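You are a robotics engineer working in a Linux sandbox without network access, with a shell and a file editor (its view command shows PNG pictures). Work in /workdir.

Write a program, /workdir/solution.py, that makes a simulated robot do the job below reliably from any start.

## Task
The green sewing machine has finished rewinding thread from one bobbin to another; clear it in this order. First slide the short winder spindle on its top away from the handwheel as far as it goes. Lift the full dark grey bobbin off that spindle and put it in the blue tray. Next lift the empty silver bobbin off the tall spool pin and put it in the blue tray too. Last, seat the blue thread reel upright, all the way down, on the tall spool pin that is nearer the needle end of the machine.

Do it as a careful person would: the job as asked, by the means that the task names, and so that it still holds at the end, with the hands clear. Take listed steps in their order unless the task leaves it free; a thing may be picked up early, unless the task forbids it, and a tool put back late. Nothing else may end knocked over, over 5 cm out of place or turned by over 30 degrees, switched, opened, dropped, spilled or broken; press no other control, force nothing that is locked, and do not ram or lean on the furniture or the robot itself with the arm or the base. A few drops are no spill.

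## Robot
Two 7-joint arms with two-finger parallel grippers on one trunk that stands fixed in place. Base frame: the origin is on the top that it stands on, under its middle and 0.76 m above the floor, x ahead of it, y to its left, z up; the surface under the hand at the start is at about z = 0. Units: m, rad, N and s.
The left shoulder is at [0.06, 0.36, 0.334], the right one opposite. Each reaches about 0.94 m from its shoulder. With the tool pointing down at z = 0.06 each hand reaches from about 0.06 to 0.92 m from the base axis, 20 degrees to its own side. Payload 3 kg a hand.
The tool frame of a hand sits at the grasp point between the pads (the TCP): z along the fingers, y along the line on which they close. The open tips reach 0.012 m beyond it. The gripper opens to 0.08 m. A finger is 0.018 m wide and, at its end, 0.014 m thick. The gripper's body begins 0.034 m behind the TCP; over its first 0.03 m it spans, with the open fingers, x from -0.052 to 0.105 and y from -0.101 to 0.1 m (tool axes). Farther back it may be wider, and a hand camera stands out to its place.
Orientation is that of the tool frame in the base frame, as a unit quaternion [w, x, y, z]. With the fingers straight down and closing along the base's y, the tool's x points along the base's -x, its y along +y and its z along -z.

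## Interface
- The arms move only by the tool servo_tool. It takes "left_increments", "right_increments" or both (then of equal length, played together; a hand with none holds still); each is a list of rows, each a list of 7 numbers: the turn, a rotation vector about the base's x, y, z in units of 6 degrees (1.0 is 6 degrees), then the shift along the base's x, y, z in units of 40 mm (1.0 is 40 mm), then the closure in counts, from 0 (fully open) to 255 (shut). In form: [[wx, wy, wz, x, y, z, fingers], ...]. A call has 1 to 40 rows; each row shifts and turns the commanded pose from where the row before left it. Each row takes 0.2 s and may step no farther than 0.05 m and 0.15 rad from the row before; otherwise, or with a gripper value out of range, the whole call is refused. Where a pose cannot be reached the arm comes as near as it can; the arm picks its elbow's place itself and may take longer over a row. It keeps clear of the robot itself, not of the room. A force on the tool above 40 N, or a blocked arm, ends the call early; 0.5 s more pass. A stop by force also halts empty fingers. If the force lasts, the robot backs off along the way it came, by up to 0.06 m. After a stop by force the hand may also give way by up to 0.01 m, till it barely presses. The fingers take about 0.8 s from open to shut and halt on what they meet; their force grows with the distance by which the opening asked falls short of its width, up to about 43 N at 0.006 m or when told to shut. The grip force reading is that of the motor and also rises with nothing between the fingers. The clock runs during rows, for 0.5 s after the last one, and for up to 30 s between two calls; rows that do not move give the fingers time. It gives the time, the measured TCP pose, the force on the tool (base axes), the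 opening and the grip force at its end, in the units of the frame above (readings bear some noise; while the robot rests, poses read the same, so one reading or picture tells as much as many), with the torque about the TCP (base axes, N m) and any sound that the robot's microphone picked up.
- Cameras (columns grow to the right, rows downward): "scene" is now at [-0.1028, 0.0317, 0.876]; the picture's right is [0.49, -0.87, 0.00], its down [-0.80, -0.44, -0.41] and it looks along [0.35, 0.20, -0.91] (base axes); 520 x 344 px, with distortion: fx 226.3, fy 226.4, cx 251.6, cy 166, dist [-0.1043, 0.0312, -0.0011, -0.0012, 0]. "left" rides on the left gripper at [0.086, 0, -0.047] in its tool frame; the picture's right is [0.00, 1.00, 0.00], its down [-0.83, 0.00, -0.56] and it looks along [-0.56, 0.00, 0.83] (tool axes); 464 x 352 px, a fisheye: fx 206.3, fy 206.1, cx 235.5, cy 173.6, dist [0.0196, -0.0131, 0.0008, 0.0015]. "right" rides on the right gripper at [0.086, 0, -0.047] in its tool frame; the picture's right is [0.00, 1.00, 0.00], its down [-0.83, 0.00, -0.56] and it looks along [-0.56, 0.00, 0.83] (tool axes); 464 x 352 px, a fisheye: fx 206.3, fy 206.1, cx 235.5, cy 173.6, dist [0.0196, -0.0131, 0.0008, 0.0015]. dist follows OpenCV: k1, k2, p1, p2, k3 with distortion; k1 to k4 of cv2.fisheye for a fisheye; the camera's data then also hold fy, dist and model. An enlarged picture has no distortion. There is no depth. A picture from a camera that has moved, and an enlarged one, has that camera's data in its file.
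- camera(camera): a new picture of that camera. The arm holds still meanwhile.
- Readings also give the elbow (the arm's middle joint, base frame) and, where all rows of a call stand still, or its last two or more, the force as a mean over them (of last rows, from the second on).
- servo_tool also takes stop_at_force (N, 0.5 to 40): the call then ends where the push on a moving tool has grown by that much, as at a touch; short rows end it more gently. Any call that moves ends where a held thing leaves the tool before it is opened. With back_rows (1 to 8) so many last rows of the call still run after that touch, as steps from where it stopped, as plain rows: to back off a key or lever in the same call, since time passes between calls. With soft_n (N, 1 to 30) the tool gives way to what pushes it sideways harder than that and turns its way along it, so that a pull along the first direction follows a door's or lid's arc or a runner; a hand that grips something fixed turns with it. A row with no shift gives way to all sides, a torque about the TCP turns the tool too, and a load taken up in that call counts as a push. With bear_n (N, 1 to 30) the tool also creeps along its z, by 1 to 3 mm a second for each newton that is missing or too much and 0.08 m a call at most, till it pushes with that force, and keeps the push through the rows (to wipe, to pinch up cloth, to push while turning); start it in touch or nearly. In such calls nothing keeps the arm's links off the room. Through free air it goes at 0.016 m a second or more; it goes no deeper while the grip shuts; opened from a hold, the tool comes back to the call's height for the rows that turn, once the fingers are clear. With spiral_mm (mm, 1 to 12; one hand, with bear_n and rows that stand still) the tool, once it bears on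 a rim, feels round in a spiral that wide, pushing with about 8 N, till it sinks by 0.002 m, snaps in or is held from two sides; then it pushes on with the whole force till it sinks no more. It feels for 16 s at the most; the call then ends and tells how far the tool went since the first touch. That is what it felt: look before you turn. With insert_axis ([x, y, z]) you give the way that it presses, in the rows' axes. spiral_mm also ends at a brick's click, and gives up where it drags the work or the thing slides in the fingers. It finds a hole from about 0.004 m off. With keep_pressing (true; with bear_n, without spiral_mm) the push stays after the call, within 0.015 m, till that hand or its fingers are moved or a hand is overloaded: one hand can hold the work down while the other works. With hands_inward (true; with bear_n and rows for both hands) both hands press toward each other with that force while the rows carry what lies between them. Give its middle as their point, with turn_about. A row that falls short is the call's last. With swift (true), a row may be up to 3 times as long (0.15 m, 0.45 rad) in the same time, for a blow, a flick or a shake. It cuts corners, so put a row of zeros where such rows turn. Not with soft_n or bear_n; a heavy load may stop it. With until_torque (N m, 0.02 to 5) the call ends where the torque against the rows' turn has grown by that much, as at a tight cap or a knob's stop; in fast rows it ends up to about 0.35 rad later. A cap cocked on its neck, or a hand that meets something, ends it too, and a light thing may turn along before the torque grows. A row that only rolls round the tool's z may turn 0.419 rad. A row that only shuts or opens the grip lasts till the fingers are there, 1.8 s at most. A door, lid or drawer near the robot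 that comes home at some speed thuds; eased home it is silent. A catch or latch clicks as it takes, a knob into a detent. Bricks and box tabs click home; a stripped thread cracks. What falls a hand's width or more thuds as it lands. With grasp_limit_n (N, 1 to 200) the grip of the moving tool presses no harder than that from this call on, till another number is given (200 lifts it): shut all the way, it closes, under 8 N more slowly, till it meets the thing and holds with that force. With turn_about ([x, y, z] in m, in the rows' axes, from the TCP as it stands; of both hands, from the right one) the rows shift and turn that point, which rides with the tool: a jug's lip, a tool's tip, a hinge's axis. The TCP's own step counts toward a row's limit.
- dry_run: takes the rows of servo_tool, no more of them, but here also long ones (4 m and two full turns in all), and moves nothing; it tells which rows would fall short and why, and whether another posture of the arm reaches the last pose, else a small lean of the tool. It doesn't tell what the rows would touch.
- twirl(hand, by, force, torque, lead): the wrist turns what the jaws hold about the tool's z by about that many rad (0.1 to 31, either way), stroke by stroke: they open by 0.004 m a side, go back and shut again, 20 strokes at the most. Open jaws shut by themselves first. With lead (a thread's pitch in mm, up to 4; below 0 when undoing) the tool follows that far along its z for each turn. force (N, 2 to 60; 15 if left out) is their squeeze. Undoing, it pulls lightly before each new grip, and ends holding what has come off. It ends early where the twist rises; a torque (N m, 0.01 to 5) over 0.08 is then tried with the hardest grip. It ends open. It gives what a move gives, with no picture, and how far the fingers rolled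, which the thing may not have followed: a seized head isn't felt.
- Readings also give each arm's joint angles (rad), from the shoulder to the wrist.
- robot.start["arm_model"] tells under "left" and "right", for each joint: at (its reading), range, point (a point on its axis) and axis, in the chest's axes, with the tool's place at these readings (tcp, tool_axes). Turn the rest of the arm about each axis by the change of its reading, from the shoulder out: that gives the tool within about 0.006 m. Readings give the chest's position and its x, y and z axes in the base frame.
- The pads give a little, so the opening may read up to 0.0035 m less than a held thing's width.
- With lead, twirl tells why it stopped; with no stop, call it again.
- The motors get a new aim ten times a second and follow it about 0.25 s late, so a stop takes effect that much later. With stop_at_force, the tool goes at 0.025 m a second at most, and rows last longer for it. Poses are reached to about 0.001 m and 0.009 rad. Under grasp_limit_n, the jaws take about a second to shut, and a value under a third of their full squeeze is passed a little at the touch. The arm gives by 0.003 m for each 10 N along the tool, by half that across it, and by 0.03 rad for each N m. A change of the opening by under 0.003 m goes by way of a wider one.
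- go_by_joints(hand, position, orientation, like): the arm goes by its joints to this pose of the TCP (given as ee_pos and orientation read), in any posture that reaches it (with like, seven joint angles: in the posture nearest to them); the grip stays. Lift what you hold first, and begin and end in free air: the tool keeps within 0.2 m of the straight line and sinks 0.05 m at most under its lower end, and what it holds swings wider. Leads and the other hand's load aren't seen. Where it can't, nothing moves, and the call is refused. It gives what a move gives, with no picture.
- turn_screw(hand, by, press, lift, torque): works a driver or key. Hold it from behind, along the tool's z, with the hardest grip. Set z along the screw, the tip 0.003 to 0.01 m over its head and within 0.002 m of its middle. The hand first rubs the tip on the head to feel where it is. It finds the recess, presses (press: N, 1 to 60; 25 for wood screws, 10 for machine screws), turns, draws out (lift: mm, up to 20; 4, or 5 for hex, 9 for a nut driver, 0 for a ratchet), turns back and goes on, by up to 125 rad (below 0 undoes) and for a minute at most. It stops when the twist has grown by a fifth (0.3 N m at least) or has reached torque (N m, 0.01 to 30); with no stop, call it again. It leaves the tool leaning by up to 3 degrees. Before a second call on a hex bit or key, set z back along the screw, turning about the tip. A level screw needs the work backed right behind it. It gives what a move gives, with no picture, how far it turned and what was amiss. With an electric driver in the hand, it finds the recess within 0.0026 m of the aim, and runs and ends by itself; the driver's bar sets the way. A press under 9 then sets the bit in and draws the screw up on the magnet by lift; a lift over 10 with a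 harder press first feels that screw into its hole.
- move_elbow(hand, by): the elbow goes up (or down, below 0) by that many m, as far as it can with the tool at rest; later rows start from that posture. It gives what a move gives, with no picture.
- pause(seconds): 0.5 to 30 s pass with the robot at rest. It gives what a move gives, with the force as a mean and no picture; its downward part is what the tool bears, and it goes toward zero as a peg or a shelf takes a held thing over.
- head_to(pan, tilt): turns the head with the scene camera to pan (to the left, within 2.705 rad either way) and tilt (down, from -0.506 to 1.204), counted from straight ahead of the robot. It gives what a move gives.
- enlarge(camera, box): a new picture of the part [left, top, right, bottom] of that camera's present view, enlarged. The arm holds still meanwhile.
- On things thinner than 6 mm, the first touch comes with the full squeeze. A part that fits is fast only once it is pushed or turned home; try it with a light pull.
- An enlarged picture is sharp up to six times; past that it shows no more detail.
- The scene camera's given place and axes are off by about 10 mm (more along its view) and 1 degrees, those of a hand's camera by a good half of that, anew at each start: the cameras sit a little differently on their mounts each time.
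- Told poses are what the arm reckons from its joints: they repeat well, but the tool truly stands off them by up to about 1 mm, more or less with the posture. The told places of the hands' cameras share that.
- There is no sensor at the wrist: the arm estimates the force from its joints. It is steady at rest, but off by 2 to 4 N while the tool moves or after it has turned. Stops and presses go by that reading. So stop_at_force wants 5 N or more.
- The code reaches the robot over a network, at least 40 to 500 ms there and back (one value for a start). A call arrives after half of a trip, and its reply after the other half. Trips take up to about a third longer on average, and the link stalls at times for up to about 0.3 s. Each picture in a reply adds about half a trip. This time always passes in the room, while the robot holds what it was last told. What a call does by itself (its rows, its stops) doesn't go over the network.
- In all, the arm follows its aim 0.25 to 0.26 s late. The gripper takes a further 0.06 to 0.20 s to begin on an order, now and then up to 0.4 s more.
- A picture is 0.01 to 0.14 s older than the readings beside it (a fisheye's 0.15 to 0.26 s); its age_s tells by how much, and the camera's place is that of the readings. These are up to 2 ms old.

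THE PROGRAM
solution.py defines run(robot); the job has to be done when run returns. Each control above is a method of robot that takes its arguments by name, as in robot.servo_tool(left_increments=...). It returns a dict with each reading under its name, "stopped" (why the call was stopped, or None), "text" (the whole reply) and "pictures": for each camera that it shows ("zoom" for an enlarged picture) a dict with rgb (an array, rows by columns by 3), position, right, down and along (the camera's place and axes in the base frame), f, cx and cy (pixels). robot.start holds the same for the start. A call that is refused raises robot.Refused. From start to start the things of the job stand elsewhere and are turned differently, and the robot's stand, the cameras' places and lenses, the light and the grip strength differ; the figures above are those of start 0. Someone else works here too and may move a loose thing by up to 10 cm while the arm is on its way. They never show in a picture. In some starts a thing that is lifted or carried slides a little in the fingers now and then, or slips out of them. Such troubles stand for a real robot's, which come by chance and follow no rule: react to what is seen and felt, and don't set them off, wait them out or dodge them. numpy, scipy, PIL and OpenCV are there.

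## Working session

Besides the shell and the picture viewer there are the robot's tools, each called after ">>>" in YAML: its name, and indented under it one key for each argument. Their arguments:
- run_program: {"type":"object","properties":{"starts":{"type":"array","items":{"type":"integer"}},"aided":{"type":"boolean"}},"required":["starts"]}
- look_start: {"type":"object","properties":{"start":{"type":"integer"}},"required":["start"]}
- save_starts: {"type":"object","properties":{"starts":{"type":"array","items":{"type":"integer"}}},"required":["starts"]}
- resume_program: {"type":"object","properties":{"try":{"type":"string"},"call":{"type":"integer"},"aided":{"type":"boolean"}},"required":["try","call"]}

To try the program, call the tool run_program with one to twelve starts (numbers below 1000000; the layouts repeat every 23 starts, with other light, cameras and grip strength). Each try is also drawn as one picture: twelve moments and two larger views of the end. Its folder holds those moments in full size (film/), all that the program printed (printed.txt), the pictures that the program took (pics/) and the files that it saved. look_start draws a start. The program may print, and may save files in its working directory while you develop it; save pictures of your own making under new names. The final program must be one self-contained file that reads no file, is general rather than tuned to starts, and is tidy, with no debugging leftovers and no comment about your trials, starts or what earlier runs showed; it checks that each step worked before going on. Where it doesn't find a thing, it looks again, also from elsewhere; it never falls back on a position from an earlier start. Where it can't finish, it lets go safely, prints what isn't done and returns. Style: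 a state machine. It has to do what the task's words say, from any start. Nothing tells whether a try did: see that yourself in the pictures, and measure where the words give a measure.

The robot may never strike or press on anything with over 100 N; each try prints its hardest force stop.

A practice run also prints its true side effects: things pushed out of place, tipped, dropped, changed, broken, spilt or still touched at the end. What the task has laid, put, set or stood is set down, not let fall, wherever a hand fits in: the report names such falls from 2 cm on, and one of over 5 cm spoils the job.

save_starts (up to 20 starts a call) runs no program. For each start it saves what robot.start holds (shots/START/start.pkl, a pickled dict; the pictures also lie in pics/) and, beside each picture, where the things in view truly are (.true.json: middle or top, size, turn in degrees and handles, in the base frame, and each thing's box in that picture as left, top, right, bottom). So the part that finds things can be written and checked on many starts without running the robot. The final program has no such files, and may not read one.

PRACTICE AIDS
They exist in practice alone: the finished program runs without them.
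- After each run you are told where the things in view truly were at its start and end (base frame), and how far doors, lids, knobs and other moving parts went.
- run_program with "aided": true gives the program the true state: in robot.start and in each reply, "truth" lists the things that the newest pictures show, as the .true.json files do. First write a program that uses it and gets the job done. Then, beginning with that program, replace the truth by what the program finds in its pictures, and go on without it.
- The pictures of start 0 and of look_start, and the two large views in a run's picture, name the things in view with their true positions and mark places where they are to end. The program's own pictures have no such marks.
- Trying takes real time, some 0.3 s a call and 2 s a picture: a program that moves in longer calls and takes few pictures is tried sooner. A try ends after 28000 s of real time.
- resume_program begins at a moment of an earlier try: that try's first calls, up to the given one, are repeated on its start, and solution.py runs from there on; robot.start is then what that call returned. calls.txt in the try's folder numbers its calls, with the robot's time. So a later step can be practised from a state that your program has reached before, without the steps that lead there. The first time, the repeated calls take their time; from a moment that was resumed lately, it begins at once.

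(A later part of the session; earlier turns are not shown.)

```bash
cd /workdir; cat src/d1_fit.py src/d2_see.py
```

```text
# ---------------------------------------------------------------- fitting outlines to pictures

# An outline is an array with a row for each of its points: the point, the direction in which the outline runs there,
# the step in tones (see Picture.tones) expected from its right to its left as the camera sees it, and 1 if the point
# should be in view. With a step of zeros any edge will do.
ANY_EDGE = np.zeros(3)
BRIGHTER, GREENER, BLUER = np.eye(3)
TONE_WEIGHTS = np.array([1.0, 1.5, 1.5], np.float32)
FAINTEST_EDGE = 0.06


def ring(centre, radius, step=ANY_EDGE, count=48, axes=np.eye(3), arc=(0.0, 360.0)):
    """A circle round the third of the axes; seen from that side, its inside is on the left."""
    angles = np.radians(arc[0] + (np.arange(count) + 0.5) / count * (arc[1] - arc[0]))
    across, along = np.c_[np.cos(angles), np.sin(angles)], np.c_[-np.sin(angles), np.cos(angles)]
    return np.c_[centre + radius * across @ axes[:, :2].T, along @ axes[:, :2].T, np.tile([*step, 1], (count, 1))]


def line(start, end, step=ANY_EDGE, count=12):
    span = np.subtract(end, start)
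    return np.c_[start + np.outer((np.arange(count) + 0.5) / count, span), np.tile([*unit(span), *step, 1], (count, 1))]


def rectangle(half, z, step):
    """The sides of a level rectangle without its corners; seen from above, its inside is on the left."""
    corners = np.c_[np.array([(-1, -1), (1, -1), (1, 1), (-1, 1)]) * half, np.full(4, z)]
    return np.vstack([line(0.9 * a + 0.1 * b, 0.1 * a + 0.9 * b, step, 22)
                      for a, b in zip(corners, np.roll(corners, -1, axis=0))])


def placed(outline, origin, axes=np.eye(3)):
    return np.c_[outline[:, :3] @ axes.T + origin, outline[:, 3:6] @ axes.T, outline[:, 6:]]


def sample(image, pixels):
    flat = np.resize(pixels, (-(-pixels.size // 2048), 1024, 2)).astype(np.float32)
    values = cv2.remap(image, flat, None, cv2.INTER_LINEAR, borderMode=cv2.BORDER_REPLICATE)
    return values.reshape(-1, 3)[:pixels.size // 2].reshape(*pixels.shape[:-1], 3)


def traced(picture, outline, shifts=0.0):
    """The pixels of an outline, the normals toward its left, and which of its points are in view."""
    points = outline[:, :3] + shifts
    pixels = picture.pixels(points)
    along = unit(picture.pixels(points + 1e-4 * outline[:, 3:6]) - pixels + 1e-12)
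    return pixels, along[..., ::-1] * (1, -1), picture.shows(points) & (outline[:, 9] > 0)


def edge_strength(tones, pixels, normals, steps, gap):
    """How strong an edge of the expected kind runs through each pixel; one that runs across counts against it."""
    def change(way):
        return (sample(tones, pixels + gap * way) - sample(tones, pixels - gap * way)) * TONE_WEIGHTS

    over, along = change(normals), change(normals[..., ::-1] * (1, -1))
    strength = np.where(steps.any(axis=-1), (over * steps).sum(axis=-1), np.linalg.norm(over, axis=-1))
    return np.maximum(strength - 0.7 * np.linalg.norm(along, axis=-1), 0.0)


def likely_shifts(picture, outline, radius, count=3, plane=np.eye(3)[:2]):
    """Shifts of the outline within a plane, up to `radius`, at which the picture has edges like it; best first."""
    outline = outline[outline[:, 9] > 0]
    outline = outline[::1 + len(outline) // (130 if radius < 0.1 else 36)]
    middle = outline[:, :3].mean(axis=0)
    scale = max(np.linalg.norm(picture.pixels(middle + 0.001 * way) - picture.pixels(middle)) for way in plane) / 0.001
    blur = max(1.0, scale * min(radius / 28, np.ptp(outline[:, :3], axis=0).max() / 16))
    tones = cv2.GaussianBlur(picture.tones, (0, 0), 0.7 * blur)
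    ticks = np.arange(-radius, radius, 1.2 * blur / scale)
    shifts = np.stack(np.meshgrid(ticks, ticks), axis=-1) @ plane
    score = np.zeros(shifts.shape[:2], np.float32)
    for row in range(len(ticks)):
        pixels, normals, shown = traced(picture, outline, shifts[row, :, None])
        strength = edge_strength(tones, pixels, normals, outline[:, 6:9], blur)
        score[row] = (shown * strength / (strength + 2 * FAINTEST_EDGE)).mean(axis=-1)
    peaks = score == cv2.dilate(score, np.ones((5, 5)))
    return shifts[peaks][np.argsort(-score[peaks])[:count]]


def edges_near(picture, outline, span):
    """Which points of the outline have an edge within `span` pixels; where that edge is; and the normals there."""
    pixels, normals, shown = traced(picture, outline)
    offsets = np.arange(-span - 1, span + 1.01, 0.25)
    strength = edge_strength(picture.tones, pixels[:, None] + offsets[:, None] * normals[:, None],
                             np.repeat(normals[:, None], len(offsets), axis=1), outline[:, None, 6:9], 1.2)
    crests = (strength > FAINTEST_EDGE) & (strength >= cv2.dilate(strength, np.ones((1, 7))))
    crests &= (np.abs(offsets) <= span) & shown[:, None]
    appeal = crests * np.sqrt(strength) * np.exp(-0.5 * (offsets / span) ** 2)
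    return crests.any(axis=1), pixels + offsets[appeal.argmax(axis=1), None] * normals, normals


def share_seen(picture, outline):
    """The share of the outline in view that has an edge under it. At least half of the outline counts as in view."""
    in_view = max(traced(picture, outline)[2].sum(), outline[:, 9].sum() / 2, 1)
    return edges_near(picture, outline, 1.5)[0].sum() / in_view


def fit(picture, shape, guesses, play, spans=(6, 4, 2.5, 2)):
    """Adjusts the numbers from which `shape` makes an outline, each by about its `play`, till the outline lies on
    edges of the picture. Gives the numbers that come of the best guess, and the share of the outline seen there."""
    best = np.asarray(guesses[0], float), 0.0
    for guess in guesses:
        numbers = guess = np.asarray(guess, float)
        for span in spans:
            seen, targets, normals = edges_near(picture, shape(numbers), span)

            def misfit(trial):
                gaps = ((picture.pixels(shape(trial)[:, :3]) - targets) * normals).sum(axis=1)[seen]
                return np.r_[np.sign(gaps) * np.sqrt(np.log1p((4 * gaps / span) ** 2)), (trial - guess) / play]

            numbers = least_squares(misfit, numbers, x_scale=np.array(play), max_nfev=12).x
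        best = max(best, (numbers, share_seen(picture, shape(numbers))), key=lambda result: result[1])
    return best


def locate(picture, outline, place, radius, rise_play=1e-5, count=3):
    """Finds an outline that keeps its turn, within `radius` of a place. Gives where, and the share seen."""
    guesses = place + likely_shifts(picture, placed(outline, place), radius, count)
    return fit(picture, lambda origin: placed(outline, origin), guesses, (0.003, 0.003, rise_play))


def patches(picture, colour, middle, radius, pitch):
    """The patches of a colour on the level plane round `middle`, the largest first, as arrays of places."""
    ticks = np.arange(-radius, radius, pitch)
    points = middle + np.stack(np.meshgrid(ticks, ticks), axis=-1) @ np.eye(3)[:2]
    mask = colour(*np.moveaxis(sample(picture.tones, picture.pixels(points)), -1, 0)) & picture.shows(points)
    _, labels, stats, _ = cv2.connectedComponentsWithStats(
        cv2.morphologyEx(mask.astype(np.uint8), cv2.MORPH_OPEN, np.ones((3, 3))))
    return [points[labels == label] for label in 1 + np.argsort(-stats[1:, cv2.CC_STAT_AREA])[:6]]


def bounding_frame(patch):
    """The frame in the middle of the least rectangle round a patch, with its y along the longer side."""
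    middle, size, angle = cv2.minAreaRect(patch[:, :2].astype(np.float32))
    return Frame(*middle, (angle + 90 * (size[0] > size[1]) + 90) % 180 - 90)


def fit_frame(picture, outline, frames, radius):
    """Fits a thing that stands level, beginning within `radius` of each of the frames. `outline` gives its outline
    for an eye's place, both in the thing's own frame."""
    def shape(numbers):
        frame = Frame(*numbers)
        return placed(outline(frame.inward(picture.position)), at_height(numbers, 0.0), frame.axes)

    starts = [np.array([frame.x, frame.y, frame.yaw]) for frame in frames]
    guesses = [start + shift for start in starts for shift in likely_shifts(picture, shape(start), radius, 2)]
    numbers, seen = fit(picture, shape, guesses, (0.01, 0.01, 5.0), (12, 6, 4, 2.5, 2))
    return Frame(*numbers), seen


# ---------------------------------------------------------------- what the things look like

# Edges of a finger that face the hand's camera: both ends (tool x, distance from the pad's face, tool z; in mm),
# and whether it is brighter on their left.
FINGER_EDGES = [((9, 9.2, 9.3), (9, 9.2, -4.5), 1), ((9, 14.2, 9), (9, 14.2, -4.5), 0),
                ((9, 1, 9.9), (9, 13.5, 9.9), 0), ((9, 0.5, -5.5), (9, 6.5, -5.5), 1),
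                ((9, 16.4, -6.3), (9, 23.6, -19.3), 0), ((9, 8.5, -6.8), (9, 16.9, -20.5), 0),
                ((7, 8.1, -5.5), (-7, 8.1, -5.5), 1), ((-8.5, 0.5, -5.5), (-8.5, 6.5, -5.5), 0)]
FELT = ring(np.zeros(3), SEAT_RADIUS, -GREENER, 32)
DECK_MIDDLE = np.array([-0.024, -0.013, DECK_Z])
DECK_EDGES = [((-0.0668, 0.16), (-0.0668, -0.19), 30), ((-0.06, -0.196), (0.012, -0.196), 8),
              ((0.019, -0.19), (0.019, 0.1), 26), ((0.008, 0.17), (-0.06, 0.17), 8)]
DECK = np.vstack([line((*start, 0.276), (*end, 0.276), GREENER, count) for start, end, count in DECK_EDGES]
                 + [placed(FELT, pin + SEAT_Z * UP) for pin in (WHEEL_PIN, NEEDLE_PIN)])
TRAY_RIM = rectangle(TRAY_HALF, TRAY_RIM_Z - 0.001, unit(GREENER + BLUER))
TRAY_FOOT = rectangle(TRAY_HALF - 0.003, 0.001, unit(GREENER + BLUER))
# The upper flange of a bobbin that lies flat: its rim, and one of its six windows.
BOBBIN_RIM = ring(BOBBIN_HEIGHT * UP, BOBBIN_RADIUS)
BOBBIN_WINDOW = placed(np.vstack([ring(np.zeros(3), 0.0084, count=4, arc=(-20, 20)),
                                  ring(np.zeros(3), 0.0053, count=2, arc=(-14, 14)),
                                  line((0.0055, 0.0019, 0), (0.0074, 0.003, 0), count=2),
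                                  line((0.0055, -0.0019, 0), (0.0074, -0.003, 0), count=2)]), BOBBIN_HEIGHT * UP)
BOBBIN_WINDOWS = np.vstack([placed(BOBBIN_WINDOW, np.zeros(3), Frame(0, 0, yaw).axes) for yaw in range(0, 360, 60)])


def machine_green(bright, green, blue):
    return (green > 0.14) & (blue < -0.06) & (blue > -0.5)


def tray_blue(bright, green, blue):
    return (green > 0.08) & (green + blue > 0.24) & (blue > 0.05)


def thread_blue(bright, green, blue):
    return (blue > 0.2) & (blue > 0.75 * green) & (green > 0.05)


def mount_error(picture, position, axes, opening):
    """How a hand's camera sits off its told place (see Camera), from the fingers in its picture; None if unclear."""
    edges = [line(*(np.array(ends) / 1000 + (0, opening / 2, 0)) * (1, side, 1), side * step * BRIGHTER)
             for side in (1, -1) for *ends, step in FINGER_EDGES]
    fingers = placed(np.vstack(edges), position - picture.position, axes)

    def shape(error):
        turn = picture.axes.T @ Rotation.from_rotvec(error[:3]).as_matrix() @ picture.axes
        return placed(placed(fingers, -error[3:] @ picture.axes), picture.position, turn)

    starts = [np.r_[0, 0, 0, 0, 0, depth] for depth in np.arange(-0.015, 0.016, 0.006)]
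    guesses = [start - np.r_[0, 0, 0, picture.axes @ shift] for start in starts
               for shift in likely_shifts(picture, shape(start), 0.018, 1, picture.axes[:2])]
    error, seen = fit(picture, shape, guesses, (0.002, 0.002, 0.01, 0.005, 0.005, 0.005))
    return error if seen > 0.55 else None


def find_machine(picture):
    """Roughly the middle of the machine: that of the largest green patch."""
    found = patches(picture, machine_green, np.array([0.4, 0.0, 0.23]), 0.9, 0.006)
    return found[0].mean(axis=0) if found and len(found[0]) > 400 else None


def find_deck(picture, middle):
    """The machine's frame, from a picture taken above it. The spool pins tell its two ends apart."""
    found = patches(picture, machine_green, at_height(middle, DECK_Z), 0.35, 0.003)
    if not found:
        return None
    box = bounding_frame(found[0])
    turned = [Frame(box.x, box.y, yaw) for yaw in (box.yaw, box.yaw + 180)]
    frame, seen = fit_frame(picture, lambda eye: DECK, [Frame(*f.outward(-DECK_MIDDLE)[:2], f.yaw) for f in turned], 0.04)
    return frame if seen > 0.5 else None


def tray_outline(eye):
    """On each side the rim or the foot, whichever the eye sees farther out."""
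    rim_cast = eye + (TRAY_RIM[:, :3] - eye) * (eye[2] / (eye[2] - TRAY_RIM[:, 2:3]))
    outward = np.cross(TRAY_RIM[:, 3:6], UP)
    return np.where(((rim_cast - TRAY_FOOT[:, :3]) * outward).sum(axis=1, keepdims=True) > 0, TRAY_RIM, TRAY_FOOT)


def find_tray(picture, middle, radius, expected=None):
    """The tray's frame. Of a tray that is where it was expected, less has to be in view."""
    if expected:
        frame, seen = fit_frame(picture, tray_outline, [expected], 0.012)
        if seen > 0.4:
            return frame
    for patch in patches(picture, tray_blue, at_height(middle, TRAY_RIM_Z), radius, 0.002)[:3]:
        box = bounding_frame(patch)
        frame, seen = fit_frame(picture, tray_outline, [box, Frame(box.x, box.y, box.yaw % 180 - 90)], 0.04)
        if seen > 0.6:
            return frame
    return None


def tray_contents(picture, tray):
    """Places in the tray's frame, 1 mm apart, at which something covers its blue floor."""
    ticks = [np.arange(0.003 - half, half - 0.002, 0.001) for half in TRAY_FLOOR_HALF]
    places = np.stack([*np.meshgrid(*ticks), np.full((len(ticks[1]), len(ticks[0])), 0.012)], axis=-1)
    blueness = sample(picture.tones, picture.pixels(tray.outward(places)))[..., 1:].sum(axis=-1)
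    covered = (blueness < 0.5 * np.percentile(blueness, 60)).astype(np.uint8)
    for operation in (cv2.MORPH_CLOSE, cv2.MORPH_OPEN):
        covered = cv2.morphologyEx(covered, operation, np.ones((5, 5)))
    return places[covered > 0][:, :2]


def find_bobbin(picture, foot, radius):
    """The foot of a bobbin that lies flat within `radius` of a place. Its windows tell it from other round things."""
    def shape(numbers):
        return placed(np.vstack([BOBBIN_RIM, BOBBIN_WINDOWS]), at_height(numbers, foot[2]), Frame(*numbers).axes)

    guesses = [np.r_[(foot + shift)[:2], yaw] for yaw in range(0, 60, 15)
               for shift in likely_shifts(picture, shape(np.r_[foot[:2], yaw]), radius, 2)]
    numbers, seen = fit(picture, shape, guesses, (0.002, 0.002, 8.0), (4, 2.5, 2))
    if seen > 0.42 and share_seen(picture, shape(numbers)[len(BOBBIN_RIM):]) > 0.33:
        return at_height(numbers, foot[2])
    return None


def find_felt(picture, place):
    """The middle of the felt disc round a spool pin that stands near the given place."""
    middle, seen = locate(picture, FELT, at_height(place, SEAT_Z), 0.012)
    return middle if seen > 0.55 else None


def tilted(tilt):
    return Rotation.from_rotvec([*tilt, 0.0]).apply(UP)


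def reel_outline(top, axis, eye):
    """A reel as it is seen from the side of its top. Its first 72 points are those of the top flange and the hole."""
    view = eye - top
    aside = view - (view @ axis) * axis + 1e-9
    axes = np.c_[unit(aside), np.cross(axis, unit(aside)), axis]
    foot = top - REEL_HEIGHT * axis
    near = [ring(top, REEL_RADIUS, count=24, axes=axes, arc=(90, 270)),
            ring(top - REEL_FLANGE * axis, REEL_RADIUS, count=24, axes=axes, arc=(-90, 90)),
            ring(top, REEL_HOLE_RADIUS, -BRIGHTER, 24, axes)]
    far = np.vstack([ring(foot, REEL_RADIUS, count=20, axes=axes, arc=(-80, 80)),
                     ring(foot + REEL_FLANGE * axis, REEL_THREAD_RADIUS, -BRIGHTER, 20, axes, (-70, 70))])
    toward = eye - far[:, :3]
    crossing = far[:, :3] + toward * ((top - REEL_FLANGE * axis - far[:, :3]) @ axis / (toward @ axis))[:, None]
    far[:, 9] = np.linalg.norm(crossing - top + REEL_FLANGE * axis, axis=1) > REEL_RADIUS + 0.0005
    return np.vstack([*near, far])


def lying_reel_outline(middle, yaw, eye):
    """A reel that lies along the given direction: both sides of its thread, and where that meets the flanges."""
    axis = Frame(0, 0, yaw).axes[:, 0]
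    toward = unit(eye - middle - ((eye - middle) @ axis) * axis)
    axes = np.c_[toward, np.cross(axis, toward), axis]
    end, side = (REEL_HEIGHT / 2 - REEL_FLANGE) * axis, REEL_THREAD_RADIUS * axes[:, 1]
    return np.vstack([part for sign in (1, -1) for part in (
        line(middle + sign * (side + 0.8 * end), middle + sign * (side - 0.8 * end), -BLUER, 16),
        ring(middle + sign * end, REEL_RADIUS - 0.0006, -sign * BRIGHTER, 16, axes, (-65, 65)))])


def reel_candidates(picture, middle, radius):
    """Places within `radius` at which the reel may be: round white tops, and patches of its thread's blue."""
    top = np.vstack([ring(at_height(middle, REEL_HEIGHT), REEL_RADIUS, BLUER, 24),
                     ring(at_height(middle, REEL_HEIGHT), REEL_HOLE_RADIUS, -BRIGHTER, 8)])
    tops = list(at_height(middle, REEL_HEIGHT / 2) + likely_shifts(picture, top, radius, 4))
    blues = [patch.mean(axis=0) for patch in patches(picture, thread_blue, at_height(middle, REEL_RADIUS), radius, 0.002)
             if 40 < len(patch) < 700]
    return tops[:1] + blues[:3] + tops[1:]


def find_reel(picture, middle, radius):
    """The reel, standing or lying within `radius` of a place."""
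    def standing(place):
        return reel_outline(at_height(place, REEL_HEIGHT), UP, picture.position)

    def lying(numbers):
        return lying_reel_outline(at_height(numbers, REEL_RADIUS), numbers[2], picture.position)

    guesses = (middle + likely_shifts(picture, standing(middle)[:72], radius))[:, :2]
    place, _ = fit(picture, standing, guesses, (0.003, 0.003))
    if share_seen(picture, standing(place)[:48]) > 0.6 and share_seen(picture, standing(place)[48:72]) > 0.5:
        return Reel(at_height(place, REEL_HEIGHT / 2), UP)
    for patch in patches(picture, thread_blue, at_height(middle, REEL_RADIUS), radius + 0.03, 0.001)[:2]:
        box = bounding_frame(patch)
        guesses = [np.r_[box.x, box.y, box.yaw + 90] + shift for shift in
                   likely_shifts(picture, lying([box.x, box.y, box.yaw + 90]), 0.015)]
        numbers, seen = fit(picture, lying, guesses, (0.004, 0.004, 10.0), (12, 6, 4, 2.5))
        if seen > 0.65:
            return Reel(at_height(numbers, REEL_RADIUS), Frame(*numbers).axes[:, 0])
    return None


def find_held_reel(picture, top):
    """A reel that is about upright, with its top near the given place. Its tilt shows where its foot is in view."""
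    def shape(numbers):
        return reel_outline(numbers[:3], tilted(numbers[3:]), picture.position)

    def end(top):
        return shape(np.r_[top, 0, 0])[:72]

    starts = top + np.outer((-0.012, -0.008, -0.004, 0.0, 0.004), UP)
    top, seen = fit(picture, end, [start + likely_shifts(picture, end(start), 0.012, 1)[0] for start in starts],
                    [0.004] * 3)
    if seen < 0.5:
        return None
    guesses = [np.r_[top, 0, 0]] + [np.r_[top, tilt * picture.axes[0, :2]] for tilt in np.arange(-0.3, 0.31, 0.04)]
    guesses.sort(key=lambda guess: -edges_near(picture, shape(guess)[72:], 4)[0].sum())
    numbers, seen = fit(picture, shape, guesses[:3], (0.002, 0.002, 0.002, 0.04, 0.04))
    axis = tilted(numbers[3:])
    return Reel(numbers[:3] - REEL_HEIGHT / 2 * axis, axis) if seen > 0.6 else None


def reel_height_on_pin(picture, pin):
    """How far above its seat a reel is on the spool pin with this foot; None if no reel is seen on it."""
    rim = ring(np.zeros(3), REEL_RADIUS)
    fits = [locate(picture, rim, at_height(pin, SEAT_Z + REEL_HEIGHT + rise), 0.006, 0.01, 2)
            for rise in (0.0, 0.012, 0.024, 0.036, 0.048)]
    top, seen = max((result for result in fits if np.linalg.norm((result[0] - pin)[:2]) < 0.006),
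                    key=lambda result: result[1], default=(None, 0.0))
    return top[2] - SEAT_Z - REEL_HEIGHT if seen > 0.7 else None
```

```bash
cd /workdir; cat src/e_job.py
```

```text
# ---------------------------------------------------------------- the job

WINDER, FULL_BOBBIN, EMPTY_BOBBIN, REEL = "winder spindle", "full bobbin", "empty bobbin", "thread reel"
STEPS = {WINDER: "slide the winder spindle to its stop", FULL_BOBBIN: "put the full bobbin in the tray",
         EMPTY_BOBBIN: "put the empty bobbin in the tray", REEL: "seat the thread reel on its spool pin"}
# Where a bobbin's foot is in the machine's frame (the winder's halfway along its slot), and the yaw to grip it with.
BOBBIN_SEATS = {FULL_BOBBIN: (WINDER_ENGAGED + (0.0, WINDER_TRAVEL / 2, WINDER_SEAT_Z), -90),
                EMPTY_BOBBIN: (NEEDLE_PIN + SEAT_Z * UP, 0)}

HOME = {"left": np.array([-1.45, 0.2, 1.15, 1.6, -0.2, 1.6, 0.0]),
        "right": np.array([0.0, -0.3, 0.0, 1.8, 0.0, 1.6, 0.0])}
TABLE_MIDDLE, TABLE_RADIUS = np.array([0.17, 0.07, 0.0]), 0.32
VANTAGES = [(0.24, 0.12, 0.42), (0.42, 0.0, 0.42), (0.22, 0.45, 0.45)]
ALL_YAWS = np.arange(-180, 180, 10)
OVERHEAD_LEAN = 34
BOBBIN_LEAN = 40
BOBBIN_GRIP_Z = 0.017
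BOBBIN_AREA_MM2 = 320
REEL_GRIP_Z = 0.044
REEL_OPENING = 0.046
SEATING_LEANS = (15, 25, 35, 45)
FETCHING_LEANS = (-15, 0, 15, 30, 45, 60, 70)
LYING_LEAN = -20
LEAST_ROOM = 0.003
MOST_SETBACKS = 16


def tray_spots(tray, contents, load):
    """Ways to set a bobbin down in the tray (see choices), and a bonus for each. The fingers keep clear of the walls
    and of the contents, and places near an end are preferred, to leave room for more."""
    rim = [(BOBBIN_RADIUS * np.cos(angle), BOBBIN_RADIUS * np.sin(angle)) for angle in np.arange(0, 6.28, 0.5)]
    fingers = [(x, side * y) for side in (-1, 1) for x in (-0.014, -0.004, 0.007) for y in (0.012, 0.02, 0.028)]
    footprint = np.array(rim + fingers + [(0.013, side * y) for side in (-1, 1) for y in (0.02, 0.031)])
    spots = np.array([(x, y) for x in np.arange(-0.02, 0.021, 0.002) for y in np.arange(-0.04, 0.041, 0.002)])
    taken = cKDTree(np.vstack([contents, (1.0, 1.0)]))
    options = []
    for yaw in ALL_YAWS:
        points = spots[:, None] + footprint @ Frame(0, 0, yaw).axes[:2, :2].T
        clearance = np.minimum((TRAY_FLOOR_HALF - np.abs(points)).min(axis=-1), taken.query(points)[0] - 0.002).min(axis=1)
        clearance = np.where(taken.query(spots)[0] > BOBBIN_RADIUS, clearance, -0.02)
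        bonus = 3 * np.minimum(clearance, 0.004) + 0.06 * np.abs(spots[:, 1])
        best = bonus.argmax()
        options.append((*tray.outward((*spots[best], TRAY_FLOOR_Z + load.depth)), tray.yaw + yaw, load.lean, bonus[best]))
    options = np.array(options)
    options = options[options[:, 5] > options[:, 5].max() - 0.012]
    return options[:, :5], options[:, 5]


class Job:
    """The state machine. A state is a method that returns the next state, or raises Setback."""

    def __init__(self, robot):
        self.link = Link(robot)
        self.left, self.right = Arm(self.link, "left"), Arm(self.link, "right")
        self.scene = Camera(self.link, "scene")
        self.machine = self.tray = self.reel = None
        self.to_do = list(STEPS)

    def run(self):
        state, setbacks = self.survey, 0
        while state:
            try:
                state = state()
            except Setback as setback:
                print(f"{state.__name__}: {setback}")
                setbacks += 1
                state = (self.regroup if setbacks <= MOST_SETBACKS else
                         self.give_up if setbacks <= MOST_SETBACKS + 3 else None)
        for step in self.to_do:
            print(f"not done: {STEPS[step]}")

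    @property
    def carrier(self):
        return next((arm for arm in (self.left, self.right) if arm.load), None)

    def next_step(self):
        arm = self.carrier
        if arm and arm.load.name != REEL:
            return self.stow_bobbin
        if arm:
            return self.seat_reel if arm is self.left and arm.load.lean in SEATING_LEANS else self.move_reel
        if not self.to_do:
            return self.withdraw
        return {WINDER: self.slide_winder, REEL: self.take_reel}.get(self.to_do[0], self.take_bobbin)

    def step_done(self):
        print(f"done: {STEPS[self.to_do.pop(0)]}")
        return self.next_step

    # ------------------------------------------------------------ getting about

    def planner(self, arm, riding=np.empty((0, 4)), mind_reel=True):
        """A planner for what is known now. `riding` are balls that stand for the fingers and their load."""
        other = self.right if arm is self.left else self.left
        centres, radii = other.chain.balls(other.joints[None], np.vstack([HAND_BALLS, finger_balls(0.08)]))
        return Planner(arm.chain, riding, other.chain, (centres[0], radii), self.machine, self.tray,
                       self.reel if mind_reel else None)

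    def go_to_posture(self, arm, goal):
        """Rises into roomy space, and goes by the joints to the goal or above it. Tells whether a way was found."""
        planner = self.planner(arm, np.vstack([finger_balls(arm.opening), *([arm.load.balls] if arm.load else [])]))
        (rise, start), (_, above) = planner.way_up(arm.joints), planner.way_up(goal)
        if min(np.abs(arm.joints - posture).max() for posture in (goal, above)) < 0.08:
            return True
        path = planner.path(start, above)
        if path and rise:
            arm.glide(arm.position + rise * UP, arm.axes)
        for _ in range(25):
            if path and not planner.free(arm.joints, path[0], planner.margin(arm.joints, above) - 0.005):
                path = planner.path(arm.joints, above)
            if not path:
                break
            if arm.travel(path[0]):
                path.pop(0)
                if not path:
                    return True
        return False

    def go_home(self, *arms):
        for arm in arms:
            if not self.go_to_posture(arm, HOME[arm.side]):
                raise Setback(f"no clear way home for the {arm.side} arm")

    def approach(self, arm, reaches, tries=4):
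        """Brings the hand above the place of the first of the reaches that proves workable; gives it, or None."""
        tried = []
        for reach in reaches:
            if len(tried) == tries:
                break
            if reach.room < LEAST_ROOM or any(np.abs(reach.entry - other).max() < 0.5 for other in tried):
                continue
            tried.append(reach.entry)
            if self.go_to_posture(arm, reach.entry) and arm.can_shift(reach.place - arm.position):
                arm.glide(reach.place + reach.rise * UP, reach.axes)
                return reach
        return None

    def must_approach(self, arm, reaches):
        reach = self.approach(arm, reaches)
        if not reach:
            raise Setback(f"no clear way to the place for the {arm.side} arm")
        return reach

    def over_machine(self, place, yaw, lean, rise):
        """Brings the left hand `rise` above a place given in the machine's frame."""
        options = choices(self.machine.outward(place), [self.machine.yaw + yaw], [lean])
        return self.must_approach(self.left, self.planner(self.left).reaches(self.left.joints, options, rise))

    def hover(self, arm, options):
        """Brings the hand to one of the options, to look from there."""
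        return self.approach(arm, self.planner(arm, finger_balls(arm.opening)).reaches(arm.joints, options, 0.0))

    def get_clear(self):
        """Lets go of whatever isn't being carried, and raises the hands that are low."""
        for arm in (self.left, self.right):
            for _ in range(2):
                if arm.closure == 255 and not arm.load:
                    arm.open(min(arm.opening + 0.01, 0.08))
                rise = min(0.08, 0.42 - arm.position[2])
                if rise < 0.01 or not arm.can_shift(rise * UP) or not arm.shift(rise * UP, 0.005, stop_at_force=15):
                    break
                arm.load = None

    def regroup(self):
        self.get_clear()
        return self.survey

    def withdraw(self):
        self.go_home(self.right, self.left)

    def give_up(self):
        self.get_clear()
        if self.carrier:
            self.put_on_table(self.carrier, self.free_spots(self.carrier.load))
        return self.withdraw

    # ------------------------------------------------------------ looking

    def calibrate(self, arm):
        """Finds how the hand's camera really sits, from a picture of the fingers."""
        camera = arm.camera
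        for opening in (0.03, 0.04, 0.02):
            if not camera.calibrated:
                arm.open(opening)
                error = mount_error(camera.close_up(arm.position, opening / 2 + 0.03), arm.position, arm.axes, arm.opening)
                if error is not None:
                    camera.error, camera.calibrated = error, True
        if not camera.calibrated:
            raise Setback(f"the {arm.side} camera can't make out the fingers")

    def table_views(self):
        """Cameras with their pictures of the table: the head's first, then the left hand's from several places."""
        yield self.scene, self.scene.zoom(TABLE_MIDDLE, TABLE_RADIUS)
        yield self.scene, self.scene.wide()
        for place in VANTAGES:
            if self.hover(self.left, choices(place, np.arange(-120, 31, 30), [OVERHEAD_LEAN])):
                yield self.left.camera, self.left.camera.wide()

    def spot_reel(self, camera, picture, middle, radius):
        """Looks closely at each place of the picture that may be the reel. Reels behind the machine don't count."""
        for place in reel_candidates(picture, middle, radius):
            if self.machine.inward(place)[0] < 0.1 or self.machine.inward(place)[1] < 0.0:
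                reel = find_reel(camera.zoom(place + 0.01 * UP, 0.055), place, 0.02)
                if reel:
                    return reel
        return None

    def look_for_machine(self):
        arm = self.left
        self.link.call("head_to", pan=0.3, tilt=1.2)
        for camera in (self.scene, arm.camera, self.right.camera):
            middle = find_machine(camera.wide())
            if middle is not None:
                break
        else:
            raise Setback("the machine is not to be seen")
        yaw = 0.0
        for height in (0.46, 0.44, 0.5):
            place = Frame(*middle[:2], yaw).outward((0.045, 0.0, height))
            if not self.hover(arm, choices(place, [yaw], [OVERHEAD_LEAN])):
                continue
            self.calibrate(arm)
            machine = find_deck(arm.camera.wide(), middle)
            if machine:
                self.machine, middle, yaw = machine, machine.outward(DECK_MIDDLE), machine.yaw
                if abs(machine.inward(arm.camera.place()[0])[0] - DECK_MIDDLE[0]) < 0.02:
                    return
        raise Setback("the machine's top is not made out")

    def survey(self):
        """Finds the machine, the tray and the reel, or sees that they are still in their places."""
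        self.go_home(self.right, self.left)
        if not self.carrier:
            self.look_for_machine()
            if self.to_do == [REEL] and self.reel_height() is not None:
                return self.press_reel_home
            self.go_home(self.left)
        for camera, picture in self.table_views():
            tray = find_tray(picture, TABLE_MIDDLE, 0.45)
            if tray:
                self.tray = tray
                if not (self.carrier and self.carrier.load.name == REEL):
                    self.reel = self.spot_reel(camera, picture, TABLE_MIDDLE, TABLE_RADIUS) or self.reel
                return self.next_step
        raise Setback("the tray is not to be seen")

    # ------------------------------------------------------------ the bobbins

    def grip_bobbin(self, arm, name, reach, foot):
        """From above the reach's place, looks for the bobbin and grips it. Gives its foot, or None if it isn't there."""
        found = False
        for offset in ((0.0, 0.0, reach.rise), (0.025, 0.025, reach.rise), (-0.025, -0.025, reach.rise), (0.0, 0.0, 0.02)):
            if found == (offset[2] < reach.rise):
                arm.glide(foot + BOBBIN_GRIP_Z * UP + offset, reach.axes)
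                seen = find_bobbin(arm.camera.zoom(foot + BOBBIN_HEIGHT * UP, 0.032), foot, 0.004 if found else 0.012)
                if seen is not None:
                    foot, found = seen, True
                    arm.glide(foot + (BOBBIN_GRIP_Z + offset[2]) * UP, reach.axes)
        if not found:
            return None
        if arm.move(foot + BOBBIN_GRIP_Z * UP, reach.axes, 0.005, stop_at_force=10):
            raise Setback(f"the fingers met something above the {name}")
        arm.grip(name, 0.016, 0.023)
        return foot

    def grip_seated_bobbin(self, name):
        seat, yaw = BOBBIN_SEATS[name]
        self.left.open(0.04)
        reach = self.over_machine(seat + BOBBIN_GRIP_Z * UP, yaw, BOBBIN_LEAN, 0.08)
        return self.grip_bobbin(self.left, name, reach, self.machine.outward(seat))

    def slide_winder(self):
        """Slides the spindle by the bobbin on it till it stops, and sees that it is at the end of its slot."""
        arm, away = self.left, self.machine.axes[:, 1]
        foot = self.grip_seated_bobbin(FULL_BOBBIN)
        if foot is None:
            raise Setback("no bobbin is seen on the winder")
        for force in (7, 10, 14):
            start = arm.position
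            stopped = arm.shift((WINDER_TRAVEL + 0.008) * away, 0.0015, stop_at_force=force)
            foot = foot + at_height(arm.position - start, 0.0)
            picture = arm.camera.close_up((self.machine.outward(WHEEL_PIN + SEAT_Z * UP) + foot) / 2, 0.045)
            bobbin, felt = find_bobbin(picture, foot, 0.005), find_felt(picture, self.machine.outward(WHEEL_PIN))
            if bobbin is None or felt is None:
                bobbin, felt = foot, self.machine.outward(WHEEL_PIN)
            if stopped and (bobbin - felt) @ away + (WHEEL_PIN - WINDER_ENGAGED)[1] > WINDER_TRAVEL - 0.002:
                self.step_done()
                return self.lift_bobbin
        raise Setback("the winder spindle is short of its stop")

    def take_bobbin(self):
        if self.grip_seated_bobbin(self.to_do[0]) is None:
            raise Setback(f"the {self.to_do[0]} is not on its seat")
        return self.lift_bobbin

    def lift_bobbin(self):
        self.left.lift(Load(self.to_do[0], BOBBIN_RADIUS, BOBBIN_LEAN, BOBBIN_GRIP_Z), 0.08)
        return self.stow_bobbin

    def look_into_tray(self, arm):
        """Finds the tray anew from above, with the hand beside the line of sight. Gives what lies in it."""
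        for _ in range(3):
            was = self.tray
            options = [(*Frame(was.x, was.y, yaw).outward((0.055, 0.0, 0.15)), yaw, BOBBIN_LEAN)
                       for yaw in was.yaw + np.array([-110, -90, -70, 70, 90, 110])]
            if not self.hover(arm, np.array(options)):
                raise Setback("no clear way to above the tray")
            picture = arm.camera.wide()
            tray = find_tray(picture, (was.x, was.y), 0.25)
            if not tray:
                break
            self.tray, shift = tray, np.array([tray.x - was.x, tray.y - was.y, 0.0])
            if not self.scene.calibrated and np.linalg.norm(shift) < 0.035:
                self.scene.error[3:], self.scene.calibrated = self.scene.place()[1] @ shift, True
                self.reel = self.reel and Reel(self.reel.middle + shift, self.reel.axis)
            if np.linalg.norm(shift) < 0.02:
                return picture, tray_contents(arm.camera.zoom(tray.outward(0.01 * UP), 0.075), tray)
        raise Setback("the tray is not where it was")

    def stow_bobbin(self):
        arm = self.carrier
        for _ in range(4):
            picture, before = self.look_into_tray(arm)
            self.reel = find_reel(picture, self.tray.outward(np.zeros(3)), 0.16) or self.reel
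            options, bonus = tray_spots(self.tray, before, arm.load)
            reach = self.must_approach(arm, self.planner(arm).reaches(arm.joints, options, 0.04, bonus))
            tray = find_tray(arm.camera.wide(), reach.place, 0.1, self.tray)
            if tray and np.linalg.norm(tray.inward(reach.place) - self.tray.inward(reach.place)) < 0.004:
                break
        else:
            raise Setback("the tray does not stay in its place")
        name = arm.load.name
        arm.set_down(reach, 0.026)
        _, after = self.look_into_tray(arm)
        if len(after) < len(before) + BOBBIN_AREA_MM2 / 3:
            raise Setback(f"the {name} is not seen in the tray")
        return self.step_done()

    # ------------------------------------------------------------ the reel

    def reel_reaches(self, arm, leans):
        """Ways to grip the reel near one end. The end of a lying reel that points along the yaw will be its foot."""
        reel = self.reel
        if reel.upright:
            options, fingers = choices(at_height(reel.middle, REEL_GRIP_Z), ALL_YAWS, leans), finger_balls(REEL_OPENING)
        else:
            options = np.array([(*self.reel_grip_place(yaw), yaw, LYING_LEAN) for axis in (reel.axis, -reel.axis)
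                                for yaw in [np.degrees(np.arctan2(axis[1], axis[0]))]])
            fingers = finger_balls(REEL_OPENING, 0.015)
        return self.planner(arm, fingers, mind_reel=False).reaches(arm.joints, options, 0.065, yaw_play=5 * reel.upright)

    def reel_grip_place(self, yaw):
        if self.reel.upright:
            return at_height(self.reel.middle, REEL_GRIP_Z)
        return Frame(*self.reel.middle[:2], yaw).outward((REEL_HEIGHT / 2 - REEL_GRIP_Z, 0.0, REEL_RADIUS + 0.004))

    def approach_reel(self):
        """Prefers a grip with which the left hand can seat the reel at once, unless that is cramped."""
        plans = [(self.left, self.reel_reaches(self.left, SEATING_LEANS))]
        if plans[0][1] and plans[0][1][0].room > 0.014 and (reach := self.approach(*plans[0], 2)):
            return self.left, reach
        plans = [(arm, self.reel_reaches(arm, FETCHING_LEANS)) for arm in (self.left, self.right)]
        for arm, reaches in sorted(plans, key=lambda plan: -plan[1][0].room if plan[1] else 0.0):
            self.go_home(self.right if arm is self.left else self.left)
            if reach := self.approach(arm, reaches, 3):
                return arm, reach
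        raise Setback("no clear way to the reel")

    def take_reel(self):
        self.go_home(self.right, self.left)
        self.reel = next(filter(None, (self.spot_reel(camera, picture, TABLE_MIDDLE, TABLE_RADIUS + 0.1)
                                       for camera, picture in self.table_views())), None)
        if not self.reel:
            raise Setback("the reel is not to be seen")
        for _ in range(4):
            arm, reach = self.approach_reel()
            self.calibrate(arm)
            arm.open(REEL_OPENING)
            was = self.reel
            self.reel = (find_reel(arm.camera.zoom(was.middle + 0.01 * UP, 0.065), was.middle, 0.03)
                         or self.spot_reel(arm.camera, arm.camera.wide(), was.middle, 0.15))
            if not self.reel:
                raise Setback("the reel is no longer where it was")
            if np.linalg.norm(self.reel.middle - was.middle) < 0.008 and abs(self.reel.axis @ was.axis) > 0.99:
                break
        else:
            raise Setback("the reel does not stay in its place")
        arm.glide(self.reel_grip_place(reach.yaw) + 0.035 * UP, reach.axes)
        was = self.reel
        self.reel = find_reel(arm.camera.zoom(was.middle + 0.01 * UP, 0.05), was.middle, 0.008)
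        if not self.reel:
            raise Setback("the reel is no longer where it was")
        arm.glide(self.reel_grip_place(reach.yaw) + 0.035 * UP, reach.axes)
        if arm.move(self.reel_grip_place(reach.yaw), reach.axes, 0.005, stop_at_force=8):
            raise Setback("the fingers met something above the reel")
        arm.grip(REEL, 0.024, 0.031)
        lean, self.reel = reach.lean + 90 * (not was.upright), None
        arm.lift(Load(REEL, REEL_RADIUS, lean, REEL_GRIP_Z), 0.065)
        return self.next_step

    def free_spots(self, load):
        """TCP places in front of the robot at which a load can be stood on the table."""
        spots = np.array([(x, y, load.depth) for x in np.arange(0.12, 0.35, 0.02) for y in np.arange(-0.02, 0.25, 0.02)])
        free = box_distance(self.tray.inward(spots)[:, :2], -TRAY_HALF, TRAY_HALF) > 0.04
        free &= box_distance(self.machine.inward(spots), *MACHINE_BOXES[0]) > 0.04
        if self.reel:
            free &= np.linalg.norm((spots - self.reel.middle)[:, :2], axis=1) > 0.07
        return spots[free]

    def put_on_table(self, arm, spots):
        opening = arm.opening + 0.02
        planner = self.planner(arm, finger_balls(opening, 0.015))
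        reach = self.must_approach(arm, planner.reaches(arm.joints, choices(spots, ALL_YAWS, [arm.load.lean]), 0.06))
        arm.set_down(reach, opening)
        return reach

    def move_reel(self):
        """Stands the reel where the left hand can take it with a grip that is fit for seating it."""
        arm = self.carrier
        left = Planner(self.left.chain, finger_balls(REEL_OPENING), self.right.chain, (np.ones((1, 3)), np.zeros(1)),
                       self.machine, self.tray, None)
        options = choices(self.free_spots(arm.load), np.arange(-130, 1, 10), SEATING_LEANS)
        good = left.reaches(HOME["left"], options, 0.065)
        if not good:
            raise Setback("no place is free to stand the reel")
        reach = self.put_on_table(arm, np.unique([r.place for r in good if r.room > min(good[0].room, ROOMY) - 0.003], axis=0))
        self.reel = Reel(at_height(reach.place, REEL_HEIGHT / 2), UP)
        return self.take_reel

    def seat_reel(self):
        """Sees the reel's foot and the pin in one pose, brings the one over the other and feels the reel down."""
        arm, load, back = self.left, self.left.load, self.machine.axes[:, 0]
        reach = self.over_machine(NEEDLE_PIN + (SEAT_Z + load.depth) * UP, 0, load.lean, 0.09)
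        pin = self.machine.outward(NEEDLE_PIN)
        for offset in (0.035, 0.05):
            arm.glide(at_height(pin, PIN_TOP_Z + load.depth + 0.02) + offset * back, reach.axes)
            felt = find_felt(arm.camera.close_up(at_height(pin, SEAT_Z), 0.03), pin)
            reel = find_held_reel(arm.camera.close_up(arm.position - 0.012 * UP, 0.042),
                                  arm.position + (REEL_HEIGHT - load.depth) * UP)
            if reel and felt is not None:
                break
        else:
            raise Setback("the reel and the pin are not both made out")
        foot = (reel.foot - arm.position) @ arm.axes
        axes = Rotation.from_rotvec(np.cross(reel.axis, UP)).as_matrix() @ arm.axes

        def foot_z():
            return (arm.position + arm.axes @ foot)[2]

        for height in (0.012, 0.005, 0.004):
            arm.glide(at_height(felt, PIN_TOP_Z + height) - axes @ foot, axes)
        if arm.shift(-0.014 * UP, 0.001, stop_at_force=6):
            arm.servo([np.zeros(6)] * 3, bear_n=6, spiral_mm=4, insert_axis=[0, 0, -1])
        if foot_z() > PIN_TOP_Z - 0.005:
            raise Setback("the pin has not found the reel's hole")
        for _ in range(3):
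            if foot_z() > SEAT_Z + 0.002:
                arm.shift((SEAT_Z - 0.006 - foot_z()) * UP, 0.003, stop_at_force=8)
        arm.open(REEL_OPENING)
        arm.shift(0.08 * UP, 0.01)
        return self.press_reel_home

    def reel_height(self):
        pin = self.machine.outward(NEEDLE_PIN)
        return reel_height_on_pin(self.left.camera.zoom(at_height(pin, SEAT_Z + REEL_HEIGHT), 0.04), pin)

    def press_reel_home(self):
        """Sees whether the reel is all the way down on the pin, and pushes it down if it is not."""
        arm = self.left
        arm.open(REEL_OPENING)
        for _ in range(3):
            reach = self.over_machine(NEEDLE_PIN + (SEAT_Z + REEL_GRIP_Z) * UP, 0, OVERHEAD_LEAN, 0.09)
            height = self.reel_height()
            if height is None:
                raise Setback("the reel is not seen on the pin")
            if height < 0.003:
                return self.step_done()
            if arm.move(reach.place + height * UP, reach.axes, 0.005, stop_at_force=10):
                break
            arm.grip(REEL, 0.024, 0.031)
            arm.shift(-(height + 0.005) * UP, 0.002, stop_at_force=12)
            arm.open(REEL_OPENING)
            arm.shift(0.08 * UP, 0.01)
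        raise Setback("the reel is not all the way down")


def run(robot):
    Job(robot).run()
```

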